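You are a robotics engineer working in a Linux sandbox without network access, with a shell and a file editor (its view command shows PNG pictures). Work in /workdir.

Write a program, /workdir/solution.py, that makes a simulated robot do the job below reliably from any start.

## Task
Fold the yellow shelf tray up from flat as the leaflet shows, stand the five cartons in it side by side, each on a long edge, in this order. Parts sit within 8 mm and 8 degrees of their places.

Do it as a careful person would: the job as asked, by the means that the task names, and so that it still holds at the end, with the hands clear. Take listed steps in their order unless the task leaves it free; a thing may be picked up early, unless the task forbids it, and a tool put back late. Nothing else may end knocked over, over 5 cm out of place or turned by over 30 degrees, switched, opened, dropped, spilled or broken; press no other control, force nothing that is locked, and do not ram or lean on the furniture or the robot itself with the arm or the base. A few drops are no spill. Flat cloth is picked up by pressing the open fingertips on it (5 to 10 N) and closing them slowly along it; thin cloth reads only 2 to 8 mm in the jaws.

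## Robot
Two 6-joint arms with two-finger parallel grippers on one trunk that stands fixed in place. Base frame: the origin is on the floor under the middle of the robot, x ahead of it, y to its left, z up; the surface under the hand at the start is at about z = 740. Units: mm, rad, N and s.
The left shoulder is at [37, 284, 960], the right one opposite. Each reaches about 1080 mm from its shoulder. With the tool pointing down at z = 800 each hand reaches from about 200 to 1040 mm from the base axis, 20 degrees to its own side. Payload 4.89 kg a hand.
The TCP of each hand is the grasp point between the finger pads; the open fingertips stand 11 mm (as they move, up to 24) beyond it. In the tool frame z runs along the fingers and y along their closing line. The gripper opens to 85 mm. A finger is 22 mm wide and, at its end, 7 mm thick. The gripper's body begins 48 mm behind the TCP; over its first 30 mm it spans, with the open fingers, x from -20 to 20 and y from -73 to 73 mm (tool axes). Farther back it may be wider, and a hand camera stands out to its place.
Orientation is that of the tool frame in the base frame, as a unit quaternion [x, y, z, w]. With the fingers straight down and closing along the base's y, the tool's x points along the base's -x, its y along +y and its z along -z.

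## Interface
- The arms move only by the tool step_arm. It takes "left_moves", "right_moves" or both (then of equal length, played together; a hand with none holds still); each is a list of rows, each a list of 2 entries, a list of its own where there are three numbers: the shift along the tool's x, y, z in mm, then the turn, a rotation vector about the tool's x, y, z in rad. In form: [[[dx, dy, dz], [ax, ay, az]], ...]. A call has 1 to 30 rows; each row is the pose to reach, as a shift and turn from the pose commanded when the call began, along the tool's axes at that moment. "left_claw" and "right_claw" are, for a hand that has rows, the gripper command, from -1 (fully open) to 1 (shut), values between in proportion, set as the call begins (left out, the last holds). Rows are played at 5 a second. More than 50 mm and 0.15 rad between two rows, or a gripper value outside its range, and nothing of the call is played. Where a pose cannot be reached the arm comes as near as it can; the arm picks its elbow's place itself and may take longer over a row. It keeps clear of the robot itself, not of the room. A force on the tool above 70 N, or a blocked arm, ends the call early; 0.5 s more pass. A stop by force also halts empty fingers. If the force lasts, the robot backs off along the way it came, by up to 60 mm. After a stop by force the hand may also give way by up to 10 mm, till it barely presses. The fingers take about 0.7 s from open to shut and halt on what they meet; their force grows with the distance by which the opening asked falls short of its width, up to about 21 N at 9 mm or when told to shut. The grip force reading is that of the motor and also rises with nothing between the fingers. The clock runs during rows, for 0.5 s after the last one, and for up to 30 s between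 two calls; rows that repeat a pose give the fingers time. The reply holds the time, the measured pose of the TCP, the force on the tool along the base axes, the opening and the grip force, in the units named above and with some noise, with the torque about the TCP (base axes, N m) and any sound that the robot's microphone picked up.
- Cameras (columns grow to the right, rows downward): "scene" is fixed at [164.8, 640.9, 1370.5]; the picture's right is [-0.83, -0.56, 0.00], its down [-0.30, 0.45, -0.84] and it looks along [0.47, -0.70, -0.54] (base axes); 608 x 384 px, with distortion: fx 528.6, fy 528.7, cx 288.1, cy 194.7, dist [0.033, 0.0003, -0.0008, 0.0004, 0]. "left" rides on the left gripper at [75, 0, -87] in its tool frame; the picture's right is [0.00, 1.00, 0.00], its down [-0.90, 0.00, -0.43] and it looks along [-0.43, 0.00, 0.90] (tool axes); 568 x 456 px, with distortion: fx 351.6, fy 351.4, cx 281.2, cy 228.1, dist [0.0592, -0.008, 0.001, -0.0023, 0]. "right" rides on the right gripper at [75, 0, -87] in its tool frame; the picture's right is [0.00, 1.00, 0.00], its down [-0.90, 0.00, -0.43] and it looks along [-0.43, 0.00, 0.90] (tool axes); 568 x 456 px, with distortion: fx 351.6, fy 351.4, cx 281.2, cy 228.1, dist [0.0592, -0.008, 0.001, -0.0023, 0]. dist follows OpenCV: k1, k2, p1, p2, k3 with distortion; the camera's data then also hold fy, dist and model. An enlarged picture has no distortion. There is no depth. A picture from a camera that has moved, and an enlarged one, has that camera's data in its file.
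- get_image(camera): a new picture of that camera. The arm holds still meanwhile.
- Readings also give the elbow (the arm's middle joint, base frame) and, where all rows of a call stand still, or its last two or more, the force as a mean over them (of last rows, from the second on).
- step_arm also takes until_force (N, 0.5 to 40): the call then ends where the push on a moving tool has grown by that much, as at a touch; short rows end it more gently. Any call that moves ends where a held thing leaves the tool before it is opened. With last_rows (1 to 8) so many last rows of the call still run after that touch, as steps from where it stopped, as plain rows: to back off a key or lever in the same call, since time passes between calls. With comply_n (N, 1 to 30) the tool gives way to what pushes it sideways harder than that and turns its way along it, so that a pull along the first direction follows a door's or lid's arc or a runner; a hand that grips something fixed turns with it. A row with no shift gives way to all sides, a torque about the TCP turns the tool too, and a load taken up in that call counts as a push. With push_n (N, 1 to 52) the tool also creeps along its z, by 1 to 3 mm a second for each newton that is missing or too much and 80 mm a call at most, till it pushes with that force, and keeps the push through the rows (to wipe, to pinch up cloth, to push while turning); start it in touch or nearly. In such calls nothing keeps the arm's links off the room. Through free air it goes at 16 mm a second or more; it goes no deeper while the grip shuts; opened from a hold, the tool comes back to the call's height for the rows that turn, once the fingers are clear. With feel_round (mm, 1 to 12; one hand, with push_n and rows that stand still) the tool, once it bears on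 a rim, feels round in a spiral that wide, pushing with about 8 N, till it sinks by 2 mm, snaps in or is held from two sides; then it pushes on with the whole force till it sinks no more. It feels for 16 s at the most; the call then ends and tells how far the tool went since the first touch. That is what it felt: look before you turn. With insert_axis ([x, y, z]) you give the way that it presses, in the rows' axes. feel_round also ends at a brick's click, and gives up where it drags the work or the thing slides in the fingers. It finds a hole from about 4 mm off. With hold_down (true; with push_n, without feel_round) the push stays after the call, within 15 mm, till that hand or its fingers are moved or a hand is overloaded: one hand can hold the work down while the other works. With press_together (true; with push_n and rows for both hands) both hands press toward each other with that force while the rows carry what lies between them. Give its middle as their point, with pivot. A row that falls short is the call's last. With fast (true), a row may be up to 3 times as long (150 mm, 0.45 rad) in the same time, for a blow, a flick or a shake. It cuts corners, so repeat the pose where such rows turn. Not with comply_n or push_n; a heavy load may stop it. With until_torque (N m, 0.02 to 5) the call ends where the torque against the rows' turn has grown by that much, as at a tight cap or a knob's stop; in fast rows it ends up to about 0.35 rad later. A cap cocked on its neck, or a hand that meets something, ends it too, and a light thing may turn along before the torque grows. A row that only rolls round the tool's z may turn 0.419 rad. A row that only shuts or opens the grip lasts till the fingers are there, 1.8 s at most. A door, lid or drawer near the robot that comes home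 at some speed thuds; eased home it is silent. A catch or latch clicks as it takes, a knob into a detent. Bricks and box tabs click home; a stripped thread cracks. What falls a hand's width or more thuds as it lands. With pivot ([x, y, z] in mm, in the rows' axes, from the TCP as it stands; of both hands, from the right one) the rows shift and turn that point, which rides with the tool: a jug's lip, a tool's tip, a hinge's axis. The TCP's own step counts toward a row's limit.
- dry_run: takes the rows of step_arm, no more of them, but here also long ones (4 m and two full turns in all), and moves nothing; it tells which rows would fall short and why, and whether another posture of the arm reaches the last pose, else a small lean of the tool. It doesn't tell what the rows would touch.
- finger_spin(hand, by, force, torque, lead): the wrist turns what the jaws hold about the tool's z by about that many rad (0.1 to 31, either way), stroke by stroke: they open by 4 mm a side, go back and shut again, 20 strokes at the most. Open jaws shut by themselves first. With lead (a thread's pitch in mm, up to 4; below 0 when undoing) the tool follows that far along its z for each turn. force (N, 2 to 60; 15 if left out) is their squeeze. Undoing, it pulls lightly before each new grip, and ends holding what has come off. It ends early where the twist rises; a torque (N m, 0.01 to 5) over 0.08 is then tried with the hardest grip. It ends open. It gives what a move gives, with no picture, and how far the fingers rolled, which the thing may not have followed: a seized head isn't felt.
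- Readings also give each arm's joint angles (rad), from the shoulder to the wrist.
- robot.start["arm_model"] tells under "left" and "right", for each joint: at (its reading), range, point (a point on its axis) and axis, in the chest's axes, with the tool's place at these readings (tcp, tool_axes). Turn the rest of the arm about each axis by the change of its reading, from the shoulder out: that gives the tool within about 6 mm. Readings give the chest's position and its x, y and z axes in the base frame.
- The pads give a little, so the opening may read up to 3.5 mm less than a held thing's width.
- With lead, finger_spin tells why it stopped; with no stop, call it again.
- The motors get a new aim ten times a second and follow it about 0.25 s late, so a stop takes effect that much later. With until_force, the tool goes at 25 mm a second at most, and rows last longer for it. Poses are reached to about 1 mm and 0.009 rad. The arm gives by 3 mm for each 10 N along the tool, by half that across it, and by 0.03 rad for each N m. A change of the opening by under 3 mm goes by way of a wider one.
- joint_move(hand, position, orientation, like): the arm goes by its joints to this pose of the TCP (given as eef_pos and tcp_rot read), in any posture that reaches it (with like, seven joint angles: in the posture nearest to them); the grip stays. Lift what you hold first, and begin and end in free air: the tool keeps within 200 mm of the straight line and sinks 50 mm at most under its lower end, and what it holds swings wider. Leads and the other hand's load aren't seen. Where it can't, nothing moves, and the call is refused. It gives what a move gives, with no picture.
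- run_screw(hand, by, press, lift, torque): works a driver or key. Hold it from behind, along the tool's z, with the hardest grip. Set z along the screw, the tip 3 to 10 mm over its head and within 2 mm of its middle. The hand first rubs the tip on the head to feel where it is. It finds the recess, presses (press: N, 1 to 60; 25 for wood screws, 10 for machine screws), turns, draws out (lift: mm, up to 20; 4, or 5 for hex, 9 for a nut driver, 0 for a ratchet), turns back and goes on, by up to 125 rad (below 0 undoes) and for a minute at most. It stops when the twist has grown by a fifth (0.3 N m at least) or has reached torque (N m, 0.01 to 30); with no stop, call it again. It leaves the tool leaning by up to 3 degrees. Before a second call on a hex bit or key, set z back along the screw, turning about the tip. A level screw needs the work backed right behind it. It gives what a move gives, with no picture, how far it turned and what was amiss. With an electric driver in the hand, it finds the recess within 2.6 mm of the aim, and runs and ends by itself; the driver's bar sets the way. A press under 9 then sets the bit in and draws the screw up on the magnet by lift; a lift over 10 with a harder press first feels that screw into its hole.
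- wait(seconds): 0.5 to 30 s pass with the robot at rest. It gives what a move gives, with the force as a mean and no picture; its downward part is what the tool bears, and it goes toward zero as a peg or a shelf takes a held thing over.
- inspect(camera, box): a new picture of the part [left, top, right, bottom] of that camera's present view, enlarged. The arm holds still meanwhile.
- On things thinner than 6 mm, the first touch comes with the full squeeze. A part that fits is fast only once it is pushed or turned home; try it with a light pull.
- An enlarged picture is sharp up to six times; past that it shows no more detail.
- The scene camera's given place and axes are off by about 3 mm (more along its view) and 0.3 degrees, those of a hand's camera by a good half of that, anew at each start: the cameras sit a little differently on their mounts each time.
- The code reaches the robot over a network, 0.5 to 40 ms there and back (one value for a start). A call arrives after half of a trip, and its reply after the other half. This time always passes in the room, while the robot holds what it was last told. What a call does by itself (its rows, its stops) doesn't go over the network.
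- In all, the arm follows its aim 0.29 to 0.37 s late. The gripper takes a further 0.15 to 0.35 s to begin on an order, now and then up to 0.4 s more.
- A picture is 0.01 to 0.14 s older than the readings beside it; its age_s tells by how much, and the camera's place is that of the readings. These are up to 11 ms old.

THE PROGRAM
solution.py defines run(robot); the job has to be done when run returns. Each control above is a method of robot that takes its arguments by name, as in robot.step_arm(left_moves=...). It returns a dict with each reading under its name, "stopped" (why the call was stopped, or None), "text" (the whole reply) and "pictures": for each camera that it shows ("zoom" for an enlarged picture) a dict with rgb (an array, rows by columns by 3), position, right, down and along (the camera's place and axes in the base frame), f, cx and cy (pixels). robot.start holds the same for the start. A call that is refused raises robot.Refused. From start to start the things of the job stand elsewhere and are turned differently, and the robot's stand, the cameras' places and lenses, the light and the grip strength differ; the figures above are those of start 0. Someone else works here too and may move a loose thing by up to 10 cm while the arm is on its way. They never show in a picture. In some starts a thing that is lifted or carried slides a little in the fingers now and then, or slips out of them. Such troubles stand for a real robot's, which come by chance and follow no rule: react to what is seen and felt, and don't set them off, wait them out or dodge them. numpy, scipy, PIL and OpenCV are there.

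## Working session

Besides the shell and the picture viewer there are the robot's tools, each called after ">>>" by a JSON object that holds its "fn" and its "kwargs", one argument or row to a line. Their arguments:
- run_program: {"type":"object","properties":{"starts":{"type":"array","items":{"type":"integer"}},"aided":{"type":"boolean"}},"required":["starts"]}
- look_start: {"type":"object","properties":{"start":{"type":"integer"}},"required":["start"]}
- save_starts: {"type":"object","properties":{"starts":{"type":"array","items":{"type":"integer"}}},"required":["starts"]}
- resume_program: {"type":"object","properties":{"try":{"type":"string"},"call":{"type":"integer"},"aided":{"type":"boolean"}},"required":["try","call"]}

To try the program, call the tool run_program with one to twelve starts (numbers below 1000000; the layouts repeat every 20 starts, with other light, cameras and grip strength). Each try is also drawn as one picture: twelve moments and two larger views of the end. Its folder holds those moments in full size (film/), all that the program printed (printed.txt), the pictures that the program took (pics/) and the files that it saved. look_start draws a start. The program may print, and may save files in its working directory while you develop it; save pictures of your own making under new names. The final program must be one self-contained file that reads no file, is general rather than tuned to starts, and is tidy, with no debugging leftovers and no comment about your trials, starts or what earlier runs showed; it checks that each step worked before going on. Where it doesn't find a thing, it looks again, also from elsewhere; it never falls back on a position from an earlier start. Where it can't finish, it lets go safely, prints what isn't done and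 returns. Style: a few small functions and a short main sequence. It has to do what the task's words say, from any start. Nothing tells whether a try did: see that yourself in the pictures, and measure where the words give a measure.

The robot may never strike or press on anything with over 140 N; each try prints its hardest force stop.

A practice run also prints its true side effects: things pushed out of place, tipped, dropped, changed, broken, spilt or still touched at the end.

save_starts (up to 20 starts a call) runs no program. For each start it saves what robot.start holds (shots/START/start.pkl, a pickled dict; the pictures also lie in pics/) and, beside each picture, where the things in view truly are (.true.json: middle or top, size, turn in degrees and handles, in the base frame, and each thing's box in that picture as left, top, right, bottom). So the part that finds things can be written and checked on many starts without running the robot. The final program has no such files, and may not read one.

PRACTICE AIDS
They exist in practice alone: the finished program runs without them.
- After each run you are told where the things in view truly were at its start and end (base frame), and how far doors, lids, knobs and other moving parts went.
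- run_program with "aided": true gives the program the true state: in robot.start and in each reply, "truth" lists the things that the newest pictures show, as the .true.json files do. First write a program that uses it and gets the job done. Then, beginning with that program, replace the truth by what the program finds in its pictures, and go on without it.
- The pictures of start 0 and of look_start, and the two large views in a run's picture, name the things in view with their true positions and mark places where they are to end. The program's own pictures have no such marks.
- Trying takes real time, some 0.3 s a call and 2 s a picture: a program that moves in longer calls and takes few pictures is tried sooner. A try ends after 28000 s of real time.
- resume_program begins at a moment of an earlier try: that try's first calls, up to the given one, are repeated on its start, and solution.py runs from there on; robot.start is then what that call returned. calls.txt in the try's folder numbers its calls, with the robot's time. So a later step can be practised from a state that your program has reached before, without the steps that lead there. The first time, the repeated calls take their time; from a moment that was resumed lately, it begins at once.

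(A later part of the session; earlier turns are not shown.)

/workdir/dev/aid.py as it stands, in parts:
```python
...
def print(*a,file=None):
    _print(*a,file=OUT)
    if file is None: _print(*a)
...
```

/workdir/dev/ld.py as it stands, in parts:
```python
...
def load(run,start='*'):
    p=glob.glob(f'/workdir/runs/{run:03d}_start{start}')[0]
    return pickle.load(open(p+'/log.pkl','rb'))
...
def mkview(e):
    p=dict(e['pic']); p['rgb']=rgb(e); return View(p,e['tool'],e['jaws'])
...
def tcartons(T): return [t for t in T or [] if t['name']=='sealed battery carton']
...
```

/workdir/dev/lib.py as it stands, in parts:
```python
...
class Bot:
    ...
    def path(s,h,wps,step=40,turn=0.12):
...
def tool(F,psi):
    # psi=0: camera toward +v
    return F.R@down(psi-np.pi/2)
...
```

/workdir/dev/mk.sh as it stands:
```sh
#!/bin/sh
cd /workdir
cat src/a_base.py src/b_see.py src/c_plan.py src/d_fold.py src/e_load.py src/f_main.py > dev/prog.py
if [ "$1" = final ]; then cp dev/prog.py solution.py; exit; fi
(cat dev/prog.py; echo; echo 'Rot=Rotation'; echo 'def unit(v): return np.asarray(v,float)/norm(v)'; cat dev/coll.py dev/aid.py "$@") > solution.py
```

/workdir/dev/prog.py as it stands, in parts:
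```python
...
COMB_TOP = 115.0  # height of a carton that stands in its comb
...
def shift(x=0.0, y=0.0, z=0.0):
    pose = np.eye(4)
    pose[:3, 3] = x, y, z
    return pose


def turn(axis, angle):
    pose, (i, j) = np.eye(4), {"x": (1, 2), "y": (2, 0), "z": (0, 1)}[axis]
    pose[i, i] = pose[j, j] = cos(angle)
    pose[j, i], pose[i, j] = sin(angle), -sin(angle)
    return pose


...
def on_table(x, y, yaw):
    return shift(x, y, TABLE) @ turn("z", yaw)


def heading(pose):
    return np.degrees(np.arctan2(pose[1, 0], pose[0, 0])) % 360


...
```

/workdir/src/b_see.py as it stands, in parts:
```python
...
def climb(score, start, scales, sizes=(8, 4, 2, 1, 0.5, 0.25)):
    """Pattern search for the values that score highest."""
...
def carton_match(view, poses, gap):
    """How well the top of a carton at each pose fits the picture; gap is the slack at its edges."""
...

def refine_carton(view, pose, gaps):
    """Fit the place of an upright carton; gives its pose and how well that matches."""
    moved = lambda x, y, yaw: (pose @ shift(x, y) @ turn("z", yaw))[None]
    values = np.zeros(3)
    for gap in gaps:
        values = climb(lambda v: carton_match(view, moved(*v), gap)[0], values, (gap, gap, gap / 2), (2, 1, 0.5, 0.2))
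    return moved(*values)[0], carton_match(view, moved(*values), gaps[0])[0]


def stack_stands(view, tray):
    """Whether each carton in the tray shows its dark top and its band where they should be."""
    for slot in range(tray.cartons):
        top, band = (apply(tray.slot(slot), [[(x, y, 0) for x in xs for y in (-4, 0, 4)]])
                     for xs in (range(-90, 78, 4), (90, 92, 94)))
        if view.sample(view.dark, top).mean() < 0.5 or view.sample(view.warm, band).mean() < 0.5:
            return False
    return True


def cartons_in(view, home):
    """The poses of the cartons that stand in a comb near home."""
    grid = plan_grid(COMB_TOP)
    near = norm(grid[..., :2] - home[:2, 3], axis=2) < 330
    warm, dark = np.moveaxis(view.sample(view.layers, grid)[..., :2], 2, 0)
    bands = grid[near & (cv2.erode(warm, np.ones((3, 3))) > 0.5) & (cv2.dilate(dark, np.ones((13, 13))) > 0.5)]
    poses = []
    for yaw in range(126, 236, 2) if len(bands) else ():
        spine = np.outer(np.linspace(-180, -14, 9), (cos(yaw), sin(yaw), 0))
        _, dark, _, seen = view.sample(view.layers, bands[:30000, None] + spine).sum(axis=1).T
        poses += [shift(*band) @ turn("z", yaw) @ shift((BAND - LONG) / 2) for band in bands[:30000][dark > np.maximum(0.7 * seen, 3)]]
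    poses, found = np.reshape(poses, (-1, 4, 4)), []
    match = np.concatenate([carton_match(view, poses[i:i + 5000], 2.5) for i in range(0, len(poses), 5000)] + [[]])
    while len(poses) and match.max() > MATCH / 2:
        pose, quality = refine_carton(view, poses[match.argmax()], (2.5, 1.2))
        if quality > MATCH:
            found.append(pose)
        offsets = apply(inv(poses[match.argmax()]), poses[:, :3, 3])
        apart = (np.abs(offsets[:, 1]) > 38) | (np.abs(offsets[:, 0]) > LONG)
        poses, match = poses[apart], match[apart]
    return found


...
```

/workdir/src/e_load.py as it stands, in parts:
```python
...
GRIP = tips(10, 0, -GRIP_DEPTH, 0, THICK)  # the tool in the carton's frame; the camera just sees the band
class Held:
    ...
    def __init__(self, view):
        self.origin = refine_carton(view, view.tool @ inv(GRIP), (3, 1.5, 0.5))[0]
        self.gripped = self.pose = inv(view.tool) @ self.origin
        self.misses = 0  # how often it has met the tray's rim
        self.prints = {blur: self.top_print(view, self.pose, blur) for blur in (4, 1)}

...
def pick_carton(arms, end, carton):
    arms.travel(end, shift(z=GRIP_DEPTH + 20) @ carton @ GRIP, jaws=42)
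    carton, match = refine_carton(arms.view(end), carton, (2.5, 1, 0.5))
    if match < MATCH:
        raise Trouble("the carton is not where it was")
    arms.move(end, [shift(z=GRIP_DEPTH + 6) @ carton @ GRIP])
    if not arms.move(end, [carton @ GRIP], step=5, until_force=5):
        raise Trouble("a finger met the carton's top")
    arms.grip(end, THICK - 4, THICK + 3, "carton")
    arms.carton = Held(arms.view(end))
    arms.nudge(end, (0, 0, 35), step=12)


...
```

```bash
cd /workdir; python3 - <<'E'
B='/workdir/src/b_see.py'; s=open(B).read()
a=s.index('def refine_carton'); b=s.index('def stack_stands')
s=s[:a]+'''def refine_carton(view, pose, reach, gap):
    """Fit the place of an upright carton within reach of a pose; gives the pose and how well it matches."""
    moved = lambda x, y, yaw: pose @ shift(x, y) @ turn("z", yaw)
    grid = np.array(list(itertools.product(np.linspace(-reach, reach, 15), repeat=3))) * (1, 1, 0.5)
    coarse = carton_match(view, np.array([moved(*values) for values in grid]), 2 * gap)
    values = climb(lambda v: carton_match(view, moved(*v)[None], gap)[0], grid[coarse.argmax()],
                   (gap, gap, gap / 2), (2, 1, 0.5, 0.2))
    return moved(*values), coarse.max()


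'''+s[b:]
s=s.replace("refine_carton(view, poses[match.argmax()], (2.5, 1.2))","refine_carton(view, poses[match.argmax()], 6, 1.2)")
open(B,'w').write(s)
E_='/workdir/src/e_load.py'; s=open(E_).read()
s=s.replace("inv(GRIP), (3, 1.5, 0.5))","inv(GRIP), 5, 0.4)").replace("carton, (2.5, 1, 0.5))","carton, 9, 0.7)")
open(E_,'w').write(s)
E
dev/mk.sh; python3 - <<'E'
import sys; sys.path.insert(0,'/workdir/dev')
from ld import *
import glob
rng=np.random.default_rng(1)
for p in sorted(glob.glob('/workdir/runs/02[3-8]*/log.pkl')):
    L=pickle.load(open(p,'rb')); P=[e for e in L if e['label']=='pick_carton']
    for e in P:
        v=mkview(e); c=min(tcartons(e['truth']),key=lambda t:norm(t['centre'][:2]-v.tool[:2,3])); t0=time.time()
        if e['jaws']<30:
            o,q=refine_carton(v,v.tool@inv(GRIP),5,0.4); print(p[14:25],'held',(GRIP@inv(v.tool)@o)[:2,3],(c['centre']-o[:3,3])@o[:3,:2],round(heading(o)-heading(v.tool),2),round(q,3),round(time.time()-t0,1))
        else:
            out=[]
            for k in range(4):
                g=shift(z=-40)@v.tool@inv(GRIP)@shift(*rng.uniform(-6,6,2))@turn('z',rng.uniform(-3,3)); g=on_table(g[0,3],g[1,3],heading(g))@shift(z=COMB_TOP)
                o,q=refine_carton(v,g,9,0.7); out.append(np.r_[(c['centre']-o[:3,3])@o[:3,:2],(heading(o)-c['yaw'])%180-180*((heading(o)-c['yaw'])%180>90)])
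            print(p[14:25],'above',*out,round(q,3))
    for e in [e for e in L if e['label']=='find_cartons'][:2]:
        v=mkview(e); t0=time.time(); F=cartons_in(v,on_table(*v.tool[:2,3],180))
        print('  comb',[((min(tcartons(e['truth']),key=lambda t:norm(t['centre'][:2]-o[:2,3]))['centre']-o[:3,3])@o[:3,:2]).round(1).tolist() for o in F],round(time.time()-t0,1))
E
```

```text
  comb [[-0.7, -0.8], [-1.3, -0.6], [-1.0, -0.2]] 1.3
  comb [[0.5, -0.2], [1.1, -1.3]] 0.5
  comb [[-0.9, -0.1], [-0.4, -0.8], [-1.2, -0.6]] 1.1
  comb [[0.9, -1.6], [0.4, -0.4]] 0.5
026_start27 above [-1.   1.5  0.6] [-1.   1.6  0.4] [-0.9  1.5  0.6] [-1.   1.6  0.4] 0.324
  comb [[-0.2, 1.2], [0.0, 1.5], [0.5, 1.0]] 0.7
  comb [[-1.2, -0.7], [-0.8, -2.1]] 0.8
  comb [[0.3, -5.9], [0.6, -4.9], [0.3, -6.3]] 1.1
  comb [[-0.3, -2.0], [-0.3, -2.9]] 0.5
028_start28 above [ 1.2 -1.7 -0.6] [ 1.2 -1.8 -0.7] [ 1.2 -1.7 -0.7] [ 1.2 -1.7 -0.7] 0.301
028_start28 held [-1.8  1.8] [ 1.  -2.4] -0.06 0.156 0.2
  comb [[1.1, -1.9]] 0.3
  comb [[-1.7, -1.6]] 0.5
028_start32 above [-1.3  0.5  0.4] [-1.3  0.5  0.4] [-1.3  0.6  0.4] [-1.2  0.5  0.4] 0.434
028_start32 held [-1.  -0.5] [-1.2  1.3] 0.71 0.315 0.2
028_start32 above [-1.2  0.7  0.4] [-1.2  0.7  0.4] [-1.2  0.7  0.4] [-1.3  0.7  0.4] 0.268
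028_start32 held [-0.5 -1.7] [-1.4  1.8] 0.8 0.26 0.4
028_start32 above [-1.4  1.   0.5] [-1.4  0.9  0.5] [-1.5  1.   0.5] [-1.4  1.   0.5] 0.332
028_start32 held [-0.1  0.1] [-1.5 -0.2] -0.06 0.238 0.3
028_start32 above [ 0.6  1.8 -0.1] [0.6 1.5 0.3] [ 0.6  1.9 -0.1] [0.7 1.5 0.3] 0.205
028_start32 held [-0.2 -1.1] [1.1 1.6] -0.8 0.147 0.3
  comb [[-2.0, 1.4], [-1.6, 0.9], [-1.8, 0.3]] 0.9
  comb [[-0.6, 2.1], [-1.0, 1.0]] 0.6
```

```bash
cd /workdir; ls; wc -l src/*.py; cat dev/mk.sh; cat src/a_base.py
```

```text
dev
pics
runs
shots
solution.py
src
start0
  198 src/a_base.py
  337 src/b_see.py
  100 src/c_plan.py
  155 src/d_fold.py
   98 src/e_load.py
  119 src/f_main.py
 1007 total
#!/bin/sh
cd /workdir
cat src/a_base.py src/b_see.py src/c_plan.py src/d_fold.py src/e_load.py src/f_main.py > dev/prog.py
if [ "$1" = final ]; then cp dev/prog.py solution.py; exit; fi
(cat dev/prog.py; echo; echo 'Rot=Rotation'; echo 'def unit(v): return np.asarray(v,float)/norm(v)'; cat dev/coll.py dev/aid.py "$@") > solution.py
"""Fold the yellow shelf tray and stand the five cartons in it.

Lengths are in mm and angles in degrees; poses are 4 x 4 matrices. In the tray's frame u runs
along the tray to the robot's left, v across it toward the robot and z up from the table.
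`end` is +1 for the left end (and the left hand), -1 for the right; `side` is +1 for the near
long wall, -1 for the far one.
"""
import itertools
import re

import cv2
import numpy as np
from numpy.linalg import inv, norm
from scipy.optimize import minimize
from scipy.spatial.transform import Rotation

TABLE = 740.0
HAND = {1: "left", -1: "right"}
SIGNS = (1, -1)
LONG, THICK, TALL, BAND = 198.0, 21.0, 109.0, 14.0  # a carton, and its orange band
COMB_TOP = 115.0  # height of a carton that stands in its comb
FLOOR, RIM, INSIDE = 1.6, 54.0, 54.2  # the tray's floor, its rim, half its inner width
GRIP_DEPTH = 20.0
LIFT = 45.0  # the tray is carried this high, above the combs
CLEAR = 135.0  # fingertips at this height pass over everything on the table
MATCH = 0.08  # the least fit of a carton to a picture that counts


class Trouble(Exception):
    """A step did not go as it should."""


# ---------------------------------------------------------------- geometry

def shift(x=0.0, y=0.0, z=0.0):
    pose = np.eye(4)
    pose[:3, 3] = x, y, z
    return pose


def turn(axis, angle):
    pose, (i, j) = np.eye(4), {"x": (1, 2), "y": (2, 0), "z": (0, 1)}[axis]
    pose[i, i] = pose[j, j] = cos(angle)
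    pose[j, i], pose[i, j] = sin(angle), -sin(angle)
    return pose


def sin(angle):
    return np.sin(np.radians(angle))


def cos(angle):
    return np.cos(np.radians(angle))


def on_table(x, y, yaw):
    return shift(x, y, TABLE) @ turn("z", yaw)


def heading(pose):
    return np.degrees(np.arctan2(pose[1, 0], pose[0, 0])) % 360


def apply(pose, points):
    return np.asarray(points, float) @ pose[:3, :3].T + pose[:3, 3]


def finger_reach(jaws):
    """How far the fingertips stand beyond the TCP at this opening."""
    return np.sqrt(57.5 ** 2 - (jaws / 2 - 5.7) ** 2) - 33.2


def tips(u, v, z, facing=90, jaws=0, lean=0):
    """Tool pose with the fingertips' middle at (u, v, z) and the camera out toward `facing`."""
    return (shift(u, v, z) @ turn("y", lean) @ turn("z", facing) @ turn("x", 180)
            @ shift(z=-finger_reach(jaws)))


def toward(end):
    return 90 - 90 * end


def row(origin, pose):
    step = inv(origin) @ pose
    return [step[:3, 3], Rotation.from_matrix(step[:3, :3]).as_rotvec()]


def subdivide(pose, waypoints, step):
    poses = []
    for goal in waypoints:
        slide, spin = row(pose, goal)
        count = int(max(norm(slide) / step, norm(spin) / 0.13)) + 1
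        for part in np.arange(1, count + 1) / count:
            between = shift(*slide * part)
            between[:3, :3] = Rotation.from_rotvec(spin * part).as_matrix()
            poses.append(pose @ between)
        pose = goal
    return poses


# ---------------------------------------------------------------- the arms

class Arms:
    """Absolute moves on top of the robot's relative rows."""

    def __init__(self, robot):
        self.robot, self.reply, self.clicks = robot, robot.start, 0
        self.aim = {end: self.measured(end) for end in SIGNS}
        self.home = {end: on_table(620, 340 * end, 180) for end in SIGNS}
        self.holding, self.carton = {end: None for end in SIGNS}, None

    def call(self, control, **arguments):
        try:
            reply = getattr(self.robot, control)(**arguments)
        except self.robot.Refused as refusal:
            raise Trouble(f"the robot refused a call ({refusal})") from None
        self.reply = {**self.reply, **reply}
        self.clicks += reply["text"].count("click")

    def measured(self, end):
        pose = shift(*self.reply[HAND[end] + "_eef_pos"])
        pose[:3, :3] = Rotation.from_quat(self.reply[HAND[end] + "_tcp_rot"]).as_matrix()
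        return pose

    def opening(self, end):
        return self.reply[HAND[end] + "_grip_width"]

    def move(self, end, waypoints, jaws=None, step=40, slack=15, **options):
        """Go through the waypoints; False if the touch asked for by until_force came first."""
        if jaws is not None:
            options[HAND[end] + "_claw"], self.holding[end] = 1 - jaws / 42.5, None
        poses = subdivide(self.aim[end], waypoints, step)
        while poses:
            part = poses[:30]
            options[HAND[end] + "_moves"] = [[r.tolist() for r in row(self.aim[end], pose)] for pose in part]
            self.call("step_arm", **options)
            stop = self.reply["stopped"] or ""
            short = norm(self.measured(end)[:3, 3] - part[-1][:3, 3])
            self.aim[end] = self.measured(end) if stop or short > 15 or "push_n" in options else part[-1]
            if self.holding[end] and ("left the tool" in stop or self.opening(end) < 0.5):
                thing, self.holding[end] = self.holding[end], None
                raise Trouble(f"the {thing} slipped out of the {HAND[end]} hand")
            if "as was asked" in stop:
                return False
            if "left the tool" in stop:
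                played = re.search(r"row (\d+)", stop)
                poses = subdivide(self.aim[end], poses[int(played[1]) - 1 if played else len(part):], step)
            elif stop or (short > slack and "push_n" not in options):
                raise Trouble(f"a move of the {HAND[end]} hand ended early ({stop or 'it fell short'})")
            else:
                poses = poses[30:]
        return True

    def stay(self, end, rows=4, **options):
        return self.move(end, [self.aim[end]] * rows, **options)

    def nudge(self, end, offset, **options):
        return self.move(end, [shift(*offset) @ self.aim[end]], **options)

    def grip(self, end, least, most, thing):
        self.stay(end, jaws=0)
        if not least < self.opening(end) < most:
            raise Trouble(f"the {HAND[end]} hand missed the {thing}")
        self.holding[end] = thing

    def back_off(self, end, offset=(0, 0, 50)):
        """Leave a pressing contact, after which only the measured pose is known."""
        self.move(end, [shift(*offset) @ self.aim[end]] * 2, step=25, slack=40)
        self.aim[end] = self.measured(end)

    def travel(self, end, goal, jaws=None, slack=15):
        """Rise, cross over (never spinning the camera past the far side) and come down to goal."""
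        level = TABLE + CLEAR + finger_reach(0) + (TALL - GRIP_DEPTH) * bool(self.holding[end])
        start, over = (shift(z=max(0, level - pose[2, 3])) @ pose for pose in (self.aim[end], goal))
        if start[2, 3] > self.aim[end][2, 3] + 1:
            self.move(end, [start], slack=40)
        path = [over, goal]
        if abs(heading(start) - heading(over)) > 150:
            middle = (start[:3, 3] + over[:3, 3]) / 2
            path.insert(0, shift(*middle) @ turn("z", (heading(start) + heading(over)) / 2) @ turn("x", 180))
        self.move(end, path, jaws, slack=slack)

    def view(self, end):
        """Take a picture; the next move starts from where the hand has come to rest."""
        self.call("get_image", camera=HAND[end])
        self.aim[end] = self.measured(end)
        return View(self.reply["pictures"][HAND[end]], self.aim[end], self.opening(end))

    def hover(self, end, place, height, facing=0):
        """Hold the hand where its camera has a place in full view, clear of the fingers."""
        goal = place @ tips(22 * cos(facing), 22 * sin(facing), height, facing, 85)
        slide, spin = row(self.aim[end], goal)
        if norm(slide) > 4 or norm(spin) > 0.03:
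            self.travel(end, goal, None if self.holding[end] else 85, slack=150)

    def park(self, end):
        """Wait above this hand's cartons."""
        self.hover(end, self.home[end], 370)
```

```bash
cd /workdir; cat src/b_see.py
```

```text
# ---------------------------------------------------------------- seeing

class View:
    """A hand camera's picture, undistorted, doubled in size and sorted into colours."""

    def __init__(self, picture, tool, jaws):
        lens = np.array([[picture["f"], 0, picture["cx"]], [0, picture.get("fy", picture["f"]), picture["cy"]], [0, 0, 1]])
        large = np.array([[2, 0, 0.5], [0, 2, 0.5], [0, 0, 1]]) @ lens
        size = 2 * picture["rgb"].shape[1], 2 * picture["rgb"].shape[0]
        maps = cv2.initUndistortRectifyMap(lens, np.array(picture.get("dist", [0.0] * 5)), None, large, size, cv2.CV_32F)
        rgb = cv2.remap(np.float32(picture["rgb"]), *maps, cv2.INTER_LINEAR, borderMode=cv2.BORDER_REPLICATE)
        self.rgb, self.tool, self.eye = cv2.GaussianBlur(rgb, (0, 0), 1.2), tool, np.array(picture["position"])
        self.matrix = large @ np.array([picture["right"], picture["down"], picture["along"]])
        tip = self.project(apply(tool, [(14, s * max(jaws / 2 - 4, 0), finger_reach(jaws)) for s in SIGNS]))
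        self.free = cv2.remap(np.ones(picture["rgb"].shape[:2], np.float32), *maps, cv2.INTER_NEAREST)
        self.free[[0, -1]] = self.free[:, [0, -1]] = 0
        self.free[int(tip[0, 1]):, :int(tip[1, 0]) + 1] = self.free[int(tip[0, 1]):, int(tip[0, 0]):] = 0
        red, green, blue = np.moveaxis(self.rgb, 2, 0)
        self.warm = np.clip(((red - blue) / (red + blue + 30) - 0.12) / 0.3, 0, 1)
        self.grey = np.percentile(green[(self.warm < 0.1) & (self.free > 0)], 60)
        self.dark = np.clip((0.75 - green / self.grey) / 0.2, 0, 1) * (1 - self.warm)
        self.layers = np.dstack([self.warm, self.dark, green / self.grey, self.free]) * self.free[..., None]

    def project(self, points):
        rays = (points - self.eye) @ self.matrix.T
        return np.clip(rays[..., :2] / np.maximum(rays[..., 2:], 1), -8000, 8000)

    def draw(self, pose, faces):
        mask = np.zeros(self.free.shape, np.uint8)
        for face in faces:
            cv2.fillPoly(mask, [np.int32(self.project(apply(pose, face)) * 16 + 0.5)], 1, shift=4)
        return mask

    def sample(self, image, points):
        return cv2.remap(image, self.project(points).astype(np.float32), None, cv2.INTER_LINEAR,
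                         borderMode=cv2.BORDER_REPLICATE)


def total(evidence, mask):
    return cv2.mean(evidence, mask)[0] * cv2.countNonZero(mask)


def climb(score, start, scales, sizes=(8, 4, 2, 1, 0.5, 0.25)):
    """Pattern search for the values that score highest."""
    best = np.array(start, float)
    record, steps = score(best), [sign * step for step in np.diag(scales) if step.any() for sign in SIGNS]
    for size in sizes:
        before = None
        while before != record:
            before = record
            for step in steps:
                value = score(best + size * step)
                if value > record:
                    best, record = best + size * step, value
    return best


def plan_grid(height, cell=2.5):
    x, y = np.meshgrid(np.arange(200, 1100, cell), np.arange(-700, 700, cell), indexing="ij")
    return np.dstack([x, y, np.full_like(x, TABLE + height)])


def patches(mask, grid, least):
    """The places (x, y) in each large patch of a mask on the grid, the largest first."""
    mask = cv2.morphologyEx(np.uint8(mask), cv2.MORPH_CLOSE, np.ones((3, 3)))
    _, labels, stats, _ = cv2.connectedComponentsWithStats(cv2.morphologyEx(mask, cv2.MORPH_OPEN, np.ones((5, 5))))
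    cell = grid[1, 0, 0] - grid[0, 0, 0]
    return [grid[labels == i][:, :2] for i in np.argsort(-stats[:, 4]) if i and stats[i, 4] * cell ** 2 > least]


class Tray:
    """Where the tray is and how far each of its panels is bent."""

    def __init__(self):
        self.place = None
        self.walls = {side: 0.0 for side in SIGNS}
        self.ears = {(end, side): 0.0 for end in SIGNS for side in SIGNS}
        self.ends = {end: [0.0, 0.0] for end in SIGNS}  # the outer wall, and the inner one against it
        self.tabs = {end: 0 for end in SIGNS}  # how many have clicked home
        self.loose_walls, self.loose_ends = set(), set()  # bent, but not yet locked
        self.bends = {}  # how far each wall and ear has been bent
        self.cartons = 0

    @property
    def pose(self):
        return on_table(*self.place)

    def slot(self, number):
        """The pose of the carton with this number, counted from the far wall."""
        return self.pose @ shift(0, (THICK + 0.2) * (number + 0.5) - INSIDE, FLOOR + TALL)

    def wall_points(self, side, points, angle):
        """Points (u, distance from the crease, distance inward) of a long wall in the tray's frame."""
        return apply(shift(0, 55, 0.8) @ turn("x", angle), points) * (1, side, 1)

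    def ear_points(self, end, side, outline, angle):
        points = [((105.4 + out * cos(angle)) * end, up, out * sin(angle)) for out, up in outline]
        return self.wall_points(side, points, self.walls[side])

    def faces(self):
        faces = [[(107.7 * end, 55 * side, FLOOR) for end, side in ((1, 1), (1, -1), (-1, -1), (-1, 1))]]
        for side, angle in self.walls.items():
            faces.append(self.wall_points(side, [(106, 0, 0), (106, 51.5, 0), (-106, 51.5, 0), (-106, 0, 0)], angle))
        for (end, side), angle in self.ears.items():
            outline = [(0, 2), (47.1, 2), (51.1, 6), (51.1, 34), (26.6, 48.3), (0, 50.3)]
            faces.append(self.ear_points(end, side, outline, angle))
        for end, (outer, inner) in self.ends.items():
            u, z = 107.7, 0.8
            for length, angle, root, tip in ((52, outer, 55.7, 55.7), (4.9, outer + inner / 2, 55.7, 55.7),
                                             (50, outer + inner, 52.5, 49.7)):
                u2, z2 = u + length * cos(angle), z + length * sin(angle)
                faces.append([(u * end, root, z), (u2 * end, tip, z2), (u2 * end, -tip, z2), (u * end, -root, z)])
                u, z = u2, z2
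        return faces

    def outline(self):
        """Points (u, v, z, 0) along the edges of all panels."""
        points = np.vstack([np.linspace(a, b, int(norm(np.subtract(a, b)) / 25) + 1, endpoint=False)
                            for face in self.faces()[1:] for a, b in zip(face, np.roll(face, 1, axis=0))])
        return np.c_[points, np.zeros(len(points))]


def box_faces(margin):
    """A carton's top and sides; its frame is in the middle of its top, with x toward the band."""
    ring = [(a * (LONG / 2 + margin), b * (THICK / 2 + margin)) for a, b in ((-1, -1), (-1, 1), (1, 1), (1, -1))]
    sides = [[(*a, 0), (*b, 0), (*b, -TALL), (*a, -TALL)] for a, b in zip(ring, ring[1:] + ring[:1])]
    return [[(*corner, 0) for corner in ring]] + sides


def unhidden(view, tray):
    """The pixels that neither the fingers nor the cartons in the tray cover."""
    mask = np.uint8(view.free)
    for slot in range(tray.cartons):
        mask &= 1 - view.draw(tray.slot(slot), box_faces(3))
    return mask


def tray_evidence(view, tray):
    """For each pixel, how much it speaks for (or against) belonging to the tray."""
    return (2 * view.warm - 1 + 0.7 * view.dark) * unhidden(view, tray)


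def fit_place(view, evidence, tray):
    faces = tray.faces()
    return climb(lambda place: total(evidence, view.draw(on_table(*place), faces)), tray.place, (1, 1, 0.4))


def fit_panels(view, evidence, tray):
    """Fit the tray's place together with the angles of its loose walls; either may have changed most."""
    walls, ends = list(tray.loose_walls), list(tray.loose_ends)

    def score(values):
        tray.place, wall_angles, end_angles = np.split(values, (3, 3 + len(walls)))
        tray.walls.update(zip(walls, np.clip(wall_angles, 0, 100)))
        tray.ends.update(zip(ends, np.clip(end_angles.reshape(-1, 2), 0, (90, 180))))
        return total(evidence, view.draw(tray.pose, tray.faces()))

    values = np.concatenate([tray.place, [tray.walls[side] for side in walls], *[tray.ends[end] for end in ends]])
    scales, of_place = np.array([1, 1, 0.4] + [3] * (len(values) - 3)), np.arange(len(values)) < 3
    starts = [climb(score, values, scales * first, (16, 8, 4, 2)) for first in (of_place, ~of_place)]
    score(max((climb(score, start, scales, (4, 2, 1, 0.5, 0.25)) for start in starts), key=score))


def fit_rims(view, evidence, tray):
    """Measure the near wall and the ears by their dashed cut edges; an ear that sticks out, by its outline."""
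    red = view.rgb[..., 0]
    lines = view.free * (1 - red / (cv2.morphologyEx(red, cv2.MORPH_CLOSE, np.ones((9, 9))) + 1))

    def by_edge(angles, edge):
        darkness = view.sample(lines, apply(tray.pose, [edge(angle) for angle in angles]))
        dashes = np.sqrt(np.abs(darkness[:, 3:] - darkness[:, :-3]))
        return angles[np.argmax(dashes.mean(axis=1) ** 2 * darkness.mean(axis=1) ** 0.5)]

    def outline(ear, angle):
        tray.ears[ear] = angle
        return total(evidence, view.draw(tray.pose, tray.faces()))

    for side in (side for side in tray.loose_walls if tray.walls[side] > 60):
        rim = [(u, 51.5, 0) for u in range(-95, 96)]
        if side == 1:
            tray.walls[side] = by_edge(np.arange(60, 105, 0.5), lambda angle: tray.wall_points(side, rim, angle))
        rim = [(out, np.interp(out, (0, 26.6, 51.1), (50.3, 48.3, 34))) for out in range(5, 50)]
        for ear in ((end, side) for end in SIGNS if end not in tray.loose_ends and not tray.tabs[end]):
            cover, tray.ears[ear] = max((outline(ear, angle), angle) for angle in range(-60, 31, 3))
            angle = tray.ears[ear]
            if cover < outline(ear, 90) + 300:
                angle = by_edge(np.arange(-10, 106), lambda angle: tray.ear_points(*ear, rim, angle))
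            tray.ears[ear] = angle


def misfit(view, tray):
    """The share of the tray's expected picture in which the table shows instead."""
    mask = cv2.erode(view.draw(tray.pose, tray.faces()), np.ones((7, 7))) & unhidden(view, tray)
    return cv2.mean(1 - view.warm - view.dark, mask)[0] if cv2.countNonZero(mask) > 5000 else 1.0


def find_leaflet(views):
    """The leaflet's foot, as the line x = a + b y behind which nothing may go."""
    grid = plan_grid(0)
    white = np.max([view.sample(view.free * view.rgb.min(axis=2) / view.grey, grid) for view in views], axis=0) > 1.2
    found = patches(white & (grid[..., 0] > 550), grid, 6000)
    if not found:
        return None
    x, y = np.vstack(found).T
    lines = [(np.percentile(x - slope * y, 0.2), slope) for slope in np.arange(-0.4, 0.4, 0.01)]
    return max(lines, key=lambda line: np.sum(np.abs(x - line[1] * y - line[0] - 4) < 6))


def spot_tray(views, leaflet):
    grid = plan_grid(FLOOR)
    warm = np.max([view.sample(view.free * view.warm, grid) for view in views], axis=0) > 0.5
    found = patches(warm & (grid[..., 0] < leaflet[0] + leaflet[1] * grid[..., 1] + 5), grid, 5000)
    if found:
        (x, y), (a, b), angle = cv2.minAreaRect(np.float32(found[0]))
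        return np.array([x, y, (angle + 90 * (a < b)) % 180])


def survey(arms, tray):
    """Look over the table from high up, from one place after another till the tray is found."""
    views = []
    for x in (490, 620, 390):
        for end in SIGNS:
            arms.hover(end, on_table(x, 220 * end, 180), 450)
        views = [arms.view(end) for end in SIGNS if not arms.holding[end]] + views
        leaflet = find_leaflet(views)
        tray.place = spot_tray(views, leaflet) if leaflet else None
        if tray.place is not None:
            return leaflet
    raise Trouble("the tray and its leaflet were not found")


def find_tray(arms, tray):
    """Measure the tray from straight above; where it is not found there, search the table."""
    for _ in range(5):
        end = 1 if tray.place[1] > 0 else -1
        end = -end if arms.holding[end] else end
        arms.park(-end)
        arms.hover(end, tray.pose, 260, facing=90)
        view, expected, shape = arms.view(end), tray.place, (dict(tray.walls), dict(tray.ends))
        evidence = tray_evidence(view, tray)
        fit_panels(view, evidence, tray)
        moved = np.any(np.abs(tray.place - expected) > (12, 12, 6))
        if not moved:
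            fit_rims(view, evidence, tray)
            if misfit(view, tray) < 0.05:
                return view
        if not moved or misfit(view, tray) > 0.2:
            tray.walls, tray.ends = shape
            survey(arms, tray)
    raise Trouble("the tray does not look as it should")


def check_tray(view, tray):
    """Make sure that the tray has not been moved since it was measured."""
    evidence, faces = tray_evidence(view, tray), tray.faces()
    place = fit_place(view, evidence, tray)
    before, after = view.draw(tray.pose, faces), view.draw(on_table(*place), faces)
    gain = (total(evidence, after) - total(evidence, before)) / (cv2.countNonZero(before) + 50000)
    if gain > 0.12 and np.any(np.abs(place - tray.place) > (10, 10, 5)):
        raise Trouble("the tray is not where it was")


def carton_match(view, poses, gap):
    """How well the top of a carton at each pose fits the picture; gap is the slack at its edges."""
    def look(xs, ys):
        points = np.array([(x, y, 0, 1) for x in xs for y in ys])
        return np.moveaxis(view.sample(view.layers, (points @ np.swapaxes(poses, 1, 2))[..., :3]), 2, 0)

    along, across, line = np.linspace(-96, 96, 65), np.linspace(-8, 8, 5), LONG / 2 - BAND
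    _, dark, _, seen = look(along[along < line - 3], across)
    match = dark.sum(axis=1) / np.maximum(seen.sum(axis=1), 80)
    band, rest = look([line + gap], across), look([line - gap], across)
    match *= (band[0] * np.clip(band[2] - rest[2], 0, 1)).mean(axis=1) ** 0.5
    for side in SIGNS:
        inner, outer = look(along, [side * (THICK / 2 - gap)]), look(along, [side * (THICK / 2 + gap)])
        seen = inner[3] * outer[3] > 0.99
        match *= np.sum(seen * np.abs(inner[2] - outer[2]) ** 0.5, axis=1) / np.maximum(seen.sum(axis=1), 15)
    return match


def refine_carton(view, pose, reach, gap):
    """Fit the place of an upright carton within reach of a pose; gives the pose and how well it matches."""
    moved = lambda x, y, yaw: pose @ shift(x, y) @ turn("z", yaw)
    grid = np.array(list(itertools.product(np.linspace(-reach, reach, 15), repeat=3))) * (1, 1, 0.5)
    coarse = carton_match(view, np.array([moved(*values) for values in grid]), 2 * gap)
    values = climb(lambda v: carton_match(view, moved(*v)[None], gap)[0], grid[coarse.argmax()],
                   (gap, gap, gap / 2), (2, 1, 0.5, 0.2))
    return moved(*values), coarse.max()


def stack_stands(view, tray):
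    """Whether each carton in the tray shows its dark top and its band where they should be."""
    for slot in range(tray.cartons):
        top, band = (apply(tray.slot(slot), [[(x, y, 0) for x in xs for y in (-4, 0, 4)]])
                     for xs in (range(-90, 78, 4), (90, 92, 94)))
        if view.sample(view.dark, top).mean() < 0.5 or view.sample(view.warm, band).mean() < 0.5:
            return False
    return True


def cartons_in(view, home):
    """The poses of the cartons that stand in a comb near home."""
    grid = plan_grid(COMB_TOP)
    near = norm(grid[..., :2] - home[:2, 3], axis=2) < 330
    warm, dark = np.moveaxis(view.sample(view.layers, grid)[..., :2], 2, 0)
    bands = grid[near & (cv2.erode(warm, np.ones((3, 3))) > 0.5) & (cv2.dilate(dark, np.ones((13, 13))) > 0.5)]
    poses = []
    for yaw in range(126, 236, 2) if len(bands) else ():
        spine = np.outer(np.linspace(-180, -14, 9), (cos(yaw), sin(yaw), 0))
        _, dark, _, seen = view.sample(view.layers, bands[:30000, None] + spine).sum(axis=1).T
        poses += [shift(*band) @ turn("z", yaw) @ shift((BAND - LONG) / 2) for band in bands[:30000][dark > np.maximum(0.7 * seen, 3)]]
    poses, found = np.reshape(poses, (-1, 4, 4)), []
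    match = np.concatenate([carton_match(view, poses[i:i + 5000], 2.5) for i in range(0, len(poses), 5000)] + [[]])
    while len(poses) and match.max() > MATCH / 2:
        pose, quality = refine_carton(view, poses[match.argmax()], 6, 1.2)
        if quality > MATCH:
            found.append(pose)
        offsets = apply(inv(poses[match.argmax()]), poses[:, :3, 3])
        apart = (np.abs(offsets[:, 1]) > 38) | (np.abs(offsets[:, 0]) > LONG)
        poses, match = poses[apart], match[apart]
    return found


def find_cartons(arms, tray):
    """The cartons that still stand in each hand's comb, sought from one place after another."""
    found, homes = {end: [] for end in SIGNS}, dict(arms.home)
    for ahead, aside in ((0, 0), (-120, 0), (130, 0), (0, 130)):
        for end in SIGNS:
            arms.hover(end, shift(ahead, aside * end) @ homes[end], 370)
            seen = [pose for pose in cartons_in(arms.view(end), homes[end]) if norm(pose[:2, 3] - tray.place[:2]) > 100]
            if seen and len(seen) >= len(found[end]):
                found[end], arms.home[end] = seen, on_table(*np.mean(seen, axis=0)[:2, 3], 180)
        if len(found[1]) + len(found[-1]) + tray.cartons >= 5:
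            break
    return found
```

```bash
cd /workdir; cat src/c_plan.py src/d_fold.py
```

```text
# ---------------------------------------------------------------- finding room

def hand_balls(jaws, *stations):
    """Balls (u, v, z, radius) that cover a hand at each of these poses."""
    finger = [(jaws / 2 + 3, finger_reach(jaws) - 10, 12), (jaws / 2 + 12, -18, 18), (43 + jaws / 7, -62, 20)]
    hand = np.array([(0, s * y, h, r) for s in SIGNS for y, h, r in finger]
                    + [(0, 0, -110, 42), (0, 0, -170, 42), (0, 0, -240, 50), (-40, 0, -101, 19), (80, 0, -99, 20)])
    return np.vstack([np.c_[apply(station, hand[:, :3]), hand[:, 3]] for station in stations])


def wall_room(side):
    return np.vstack([hand_balls(0, *[tips(70 * end, 126 * side, 0) for end in SIGNS]),
                      hand_balls(85, *[tips(56 * end, -28 * side, 0, 90, 85) for end in SIGNS])])


def ear_room(end):
    return np.vstack([hand_balls(35, tips(-62 * end, 0, 0, toward(-end), 35)),
                      hand_balls(0, *[behind_ear(end, side, a) for side in SIGNS for a in (-70, -5, 45)])])


def end_room(end):
    return np.vstack([hand_balls(35, tips(-62 * end, 0, 0, toward(-end), 35)),
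                      hand_balls(0, tips(234 * end, 0, 0, toward(-end))),
                      hand_balls(40, tips(135 * end, 0, 47, 90, 40, 35 * end))])


class Bench:
    """What stands round the tray, and the room that it leaves."""

    def __init__(self):
        self.leaflet, self.cartons = None, []
        self.front = None  # the table is known to reach this near

    def look(self, arms, tray):
        self.cartons = sum(find_cartons(arms, tray).values(), [])

    def clearance(self, balls, places):
        """For each place (x, y, yaw) of the tray, how far its balls stay from cartons, combs and leaflet."""
        u, v, z, radius = balls.T
        x0, y0, yaw = np.atleast_2d(places).T[:, :, None]
        x, y = x0 + cos(yaw) * u - sin(yaw) * v, y0 + sin(yaw) * u + cos(yaw) * v
        gap = (self.leaflet[0] + self.leaflet[1] * y - x + 0.3 * z) / 1.08
        for carton in self.cartons:
            along, across = (np.abs((x - carton[0, 3]) * carton[0, i] + (y - carton[1, 3]) * carton[1, i]) for i in (0, 1))
            for length, width, top in ((LONG / 2, THICK / 2, COMB_TOP), (75, 28, 30)):
                beyond = [np.maximum(d, 0) ** 2 for d in (along - length, across - width, z - top)]
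                gap = np.minimum(gap, np.sqrt(beyond[0] + beyond[1] + beyond[2]))
        return (gap - radius).min(axis=1)

    def best_place(self, tray, balls):
        """The place to work in: roomy, square to the robot, on the table and with a free way to it."""
        here, outline = tray.place, tray.outline()
        places = np.array([(here[0] + dx, here[1] + dy, 90 + yaw) for dx in range(-120, 121, 10)
                           for dy in range(-160, 161, 10) for yaw in range(-24, 25, 6)])
        front = (places[:, :1] + cos(places[:, 2:]) * outline[:, 0] - sin(places[:, 2:]) * outline[:, 1]).min(axis=1)
        places = places[front >= self.front]
        room = np.minimum(self.clearance(balls, places), self.clearance(outline, places) + 10)
        merit = (np.minimum(room, 40) - 0.04 * norm(places[:, :2] - here[:2], axis=1)
                 - 0.2 * np.abs(places[:, 2] - 90) - 0.5 * np.maximum(stretch(places) - 810, 0))
        lifted = outline + [0, 0, LIFT - 12, 0]
        needed = min(8, self.clearance(lifted, here)[0] - 1)
        for place in places[np.argsort(-merit)]:
            if self.clearance(lifted, np.linspace(here, place, 15)).min() >= needed:
                return place
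        raise Trouble("there is no free place for the tray")


def stretch(place):
    """How far a place is from the farther shoulder."""
    return np.hypot(place[..., 0] - 60, np.abs(place[..., 1]) + 420)


def carry_tray(arms, tray, place):
    """Move the tray by a long wall that stands."""
    side = 1 if tray.walls[1] > 70 else -1
    end = 1 if tray.place[1] > 0 else -1
    grip = tips(0, 56 * side, 20, toward(end))
    arms.park(-end)
    take_station(arms, tray, end, grip, jaws=40)
    arms.grip(end, 0.5, 6, "tray")
    way = [on_table(*step) @ shift(z=LIFT) @ grip for step in np.linspace(tray.place, place, 5)]
    tray.place = place
    arms.move(end, way + [tray.pose @ grip], step=20)
    arms.stay(end, jaws=40)


def make_room(arms, tray, bench, balls):
    """Move the tray if the hands would come too near anything at their next work."""
    bench.look(arms, tray)
    room = bench.clearance(balls, tray.place)[0]
    awkward = abs(tray.place[2] - 90) > 28 or stretch(tray.place) > 850
    if room < 22 or awkward:
        place = bench.best_place(tray, balls)
        if bench.clearance(balls, place)[0] > room + 4 or awkward:
            carry_tray(arms, tray, place)
            find_tray(arms, tray)
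    if bench.clearance(balls, tray.place)[0] < 3:
        raise Trouble("the hands have no room beside the tray")


# ---------------------------------------------------------------- folding

def take_station(arms, tray, end, station, jaws):
    """Bring a hand down to a pose in the tray's frame, once it sees that the tray is still there."""
    goal = tray.pose @ station
    arms.travel(end, shift(z=70) @ goal, jaws)
    check_tray(arms.view(end), tray)
    arms.move(end, [goal], step=20)


def touch_down(arms, end, depth=14):
    if arms.nudge(end, (0, 0, -depth), step=2.5, until_force=2.5):
        raise Trouble(f"the {HAND[end]} hand felt nothing under it")


def hold_floor(arms, tray, end, u, v, facing, jaws):
    """Press the tray's floor to the table with two fingertips, and keep pressing."""
    take_station(arms, tray, end, tips(u, v, 8, facing, jaws), jaws)
    touch_down(arms, end)
    arms.stay(end, 5, push_n=35, hold_down=True)


def lift_edge(arms, end, outward, force, radius, first, last):
    """Press the shut fingers on a panel's edge and follow an arc, slowly at first, so that friction raises it."""
    push = dict(push_n=force, insert_axis=(-outward @ arms.aim[end][:3, :3]).round(3).tolist())
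    arms.stay(end, 6, **push)
    angles = first + (last - first) * np.linspace(0, 1, 18) ** 1.6
    arc = [radius * (outward * cos(angle + 3) + (0, 0, sin(angle))) for angle in angles]
    arms.move(end, [shift(*point - arc[0]) @ arms.aim[end] for point in arc[1:]], **push)


def peel(arms, tray, end, edge, outward, facing, first_lift, second_lift):
    """Raise a flat panel till it stays a little open, then take it up again from lower down."""
    edge, outward = np.array([*edge, 0.0]), np.array([*outward, 0.0])
    take_station(arms, tray, end, tips(*(edge + 19 * outward + (0, 0, 8)), facing), jaws=0)
    touch_down(arms, end)
    ground, outward = arms.aim[end], tray.pose[:3, :3] @ outward
    arms.nudge(end, -8 * outward - (0, 0, 0.8), step=3)
    lift_edge(arms, end, outward, *first_lift)
    arms.call("wait", seconds=3)
    arms.back_off(end, 30 * outward - (0, 0, 8))
    arms.move(end, [shift(z=2) @ ground, shift(*(0, 0, 2) - 8 * outward) @ ground], step=15)
    lift_edge(arms, end, outward, *second_lift)


def crease(arms, end, path, way_back):
    """Bend a panel well past square and hold it there, so that it springs back to square."""
    arms.move(end, path, step=7)
    arms.call("wait", seconds=10)
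    arms.move(end, path[::-1][:way_back], step=10)
    arms.nudge(end, (0, 0, 50))


def fold_wall(arms, tray, side, bend):
    end = side if tray.place[2] <= 90 else -side  # the pairing that keeps the arms apart
    arms.park(end)
    hold_floor(arms, tray, -end, -56 * end, -28 * side, 90, 85)
    tray.loose_walls.add(side)
    at = lambda v, z, u=70: tips(u * end, (v + 11) * side, z)
    if tray.walls[side] < 45:
        peel(arms, tray, end, (25 * end, 106.5 * side), (0, side), 90, (13, 51.5, 0, 36), (9, 51.5, 12, 48))
        rise = [at(74, 38, 25), at(65, 38, 25), at(65, 38)]
    else:
        take_station(arms, tray, end, at(96, 24), jaws=0)
        rise = [at(87, 33), at(74, 38), at(65, 38)]
    arms.move(end, [tray.pose @ pose for pose in rise], step=7)
    crease(arms, end, [tray.pose @ at(55 + 39 * cos(a), 39 * sin(a)) for a in np.linspace(76, bend, 7)], 7)
    arms.back_off(-end)
    tray.walls[side] = 90
    tray.ears[1, side] = tray.ears[-1, side] = -21


def behind_ear(end, side, angle):
    """Tool pose on an ear's arc. It leans back so that only the fingertips push: higher up the ear jams."""
    radius, lean = np.interp(angle, (45, 90), (41, 35.5)), np.interp(angle, (-45, -5), (0, 15))
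    back = np.degrees(np.arctan2(cos(angle + 20) * side, sin(angle + 20) * end))
    return (shift((105.4 + radius * cos(angle)) * end, (55 - radius * sin(angle)) * side, 9)
            @ turn("z", back) @ turn("y", lean) @ turn("z", -back) @ tips(0, 0, 0))


def fold_ears(arms, tray, end, bends):
    """Turn the ears in, then nudge both long walls square again."""
    arms.park(end)
    hold_floor(arms, tray, -end, -62 * end, 0, toward(-end), 35)
    for side, bend in bends.items():
        start = 10 if tray.ears[end, side] > 60 else -70
        take_station(arms, tray, end, behind_ear(end, side, start), jaws=0)
        crease(arms, end, [tray.pose @ behind_ear(end, side, a) for a in np.linspace(start, bend, 12)], 6)
        tray.ears[end, side] = 90
    for side in SIGNS:
        arms.travel(end, tray.pose @ tips(75 * end, 84 * side, 28))
        arms.move(end, [tray.pose @ tips(75 * end, 64 * side, 28)], step=2, until_force=3)
        arms.move(end, [tray.pose @ tips(75 * end, 76 * side, z) for z in (28, 70)])
        tray.walls[side] = 90
    arms.back_off(-end)


def raise_end(arms, tray, end):
    """Push the outer wall up, then bend its top over close to the crease, or the inner wall takes all the bend."""
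    at = lambda u, z, facing=toward(-end): tips((u + 11) * end, 0, z, facing)
    outer, inner = tray.ends[end]
    if 52 * sin(outer) + 55 * sin(min(outer + inner, 90)) < 25:
        peel(arms, tray, end, (214.5 * end, 0), (end, 0), toward(-end), (8, 51.5, 0, 50), (4, 107, 8, 55))
        path = [at(140, 72)]
    else:
        take_station(arms, tray, end, at(221, 8), jaws=0)
        path = [at(195, 22), at(165, 32), at(135, 36), at(116, 40)]
    path += [at(116, 70), at(100, 68), at(88, 56), at(112, 62), at(110, 62, 90)]
    arms.move(end, [tray.pose @ pose for pose in path], step=7)
    arms.aim[end] = arms.measured(end)


def straddle(tray, end, u, z, jaws, lean=0):
    """Tool pose with the jaws across the end wall and the tip of the outer pad at (u, z)."""
    return tray.pose @ tips((u - jaws / 2 * cos(lean)) * end, 0, z + jaws / 2 * sin(lean), 90, jaws, lean * end)


def roll_inner_wall(arms, tray, end):
    """One finger stands the outer wall up while the other turns the inner wall down."""
    swing = [straddle(tray, end, 113 + 46.5 * cos(a), 62 - 46.5 * sin(a), 40, a) for a in range(0, 36, 7)]
    upright = [straddle(tray, end, 110, 37, 40, a) for a in range(35, -1, -7)]
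    arms.move(end, swing[:1], jaws=40, step=8)
    arms.move(end, swing[1:] + upright + [straddle(tray, end, 110, 24, 40)], step=7)


def lock_end(arms, tray, end):
    """Pinch the double wall shut, then stroke it downward till both tabs click into their slots."""
    for jaws, z in ((30, 22), (21, 14), (13, 12), (6, 12)):
        arms.move(end, [straddle(tray, end, 109.2, z, jaws)] * 2, jaws=jaws if jaws > 6 else 0, step=4)
    if arms.opening(end) < 4.5:
        raise Trouble("the end wall is not between the fingers")
    for _ in range(3):
        if arms.clicks - tray.tabs[-end] < 2:
            arms.stay(end, 2, jaws=14)
            arms.nudge(end, (0, 0, 16), step=8)
            arms.stay(end, 2, jaws=3)
            arms.nudge(end, (0, 0, -16), step=2, until_force=25)
    arms.stay(end, 3, jaws=22)
    arms.back_off(end, (0, 0, 60))


def fold_end(arms, tray, end):
    arms.park(end)
    hold_floor(arms, tray, -end, -62 * end, 0, toward(-end), 35)
    tray.loose_ends.add(end)
    if tray.ends[end][0] < 80:
        raise_end(arms, tray, end)
        roll_inner_wall(arms, tray, end)
    else:
        take_station(arms, tray, end, inv(tray.pose) @ straddle(tray, end, 112, 24, 40), jaws=40)
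    lock_end(arms, tray, end)
    tray.ends[end] = [90, 180]
    arms.back_off(-end)
```

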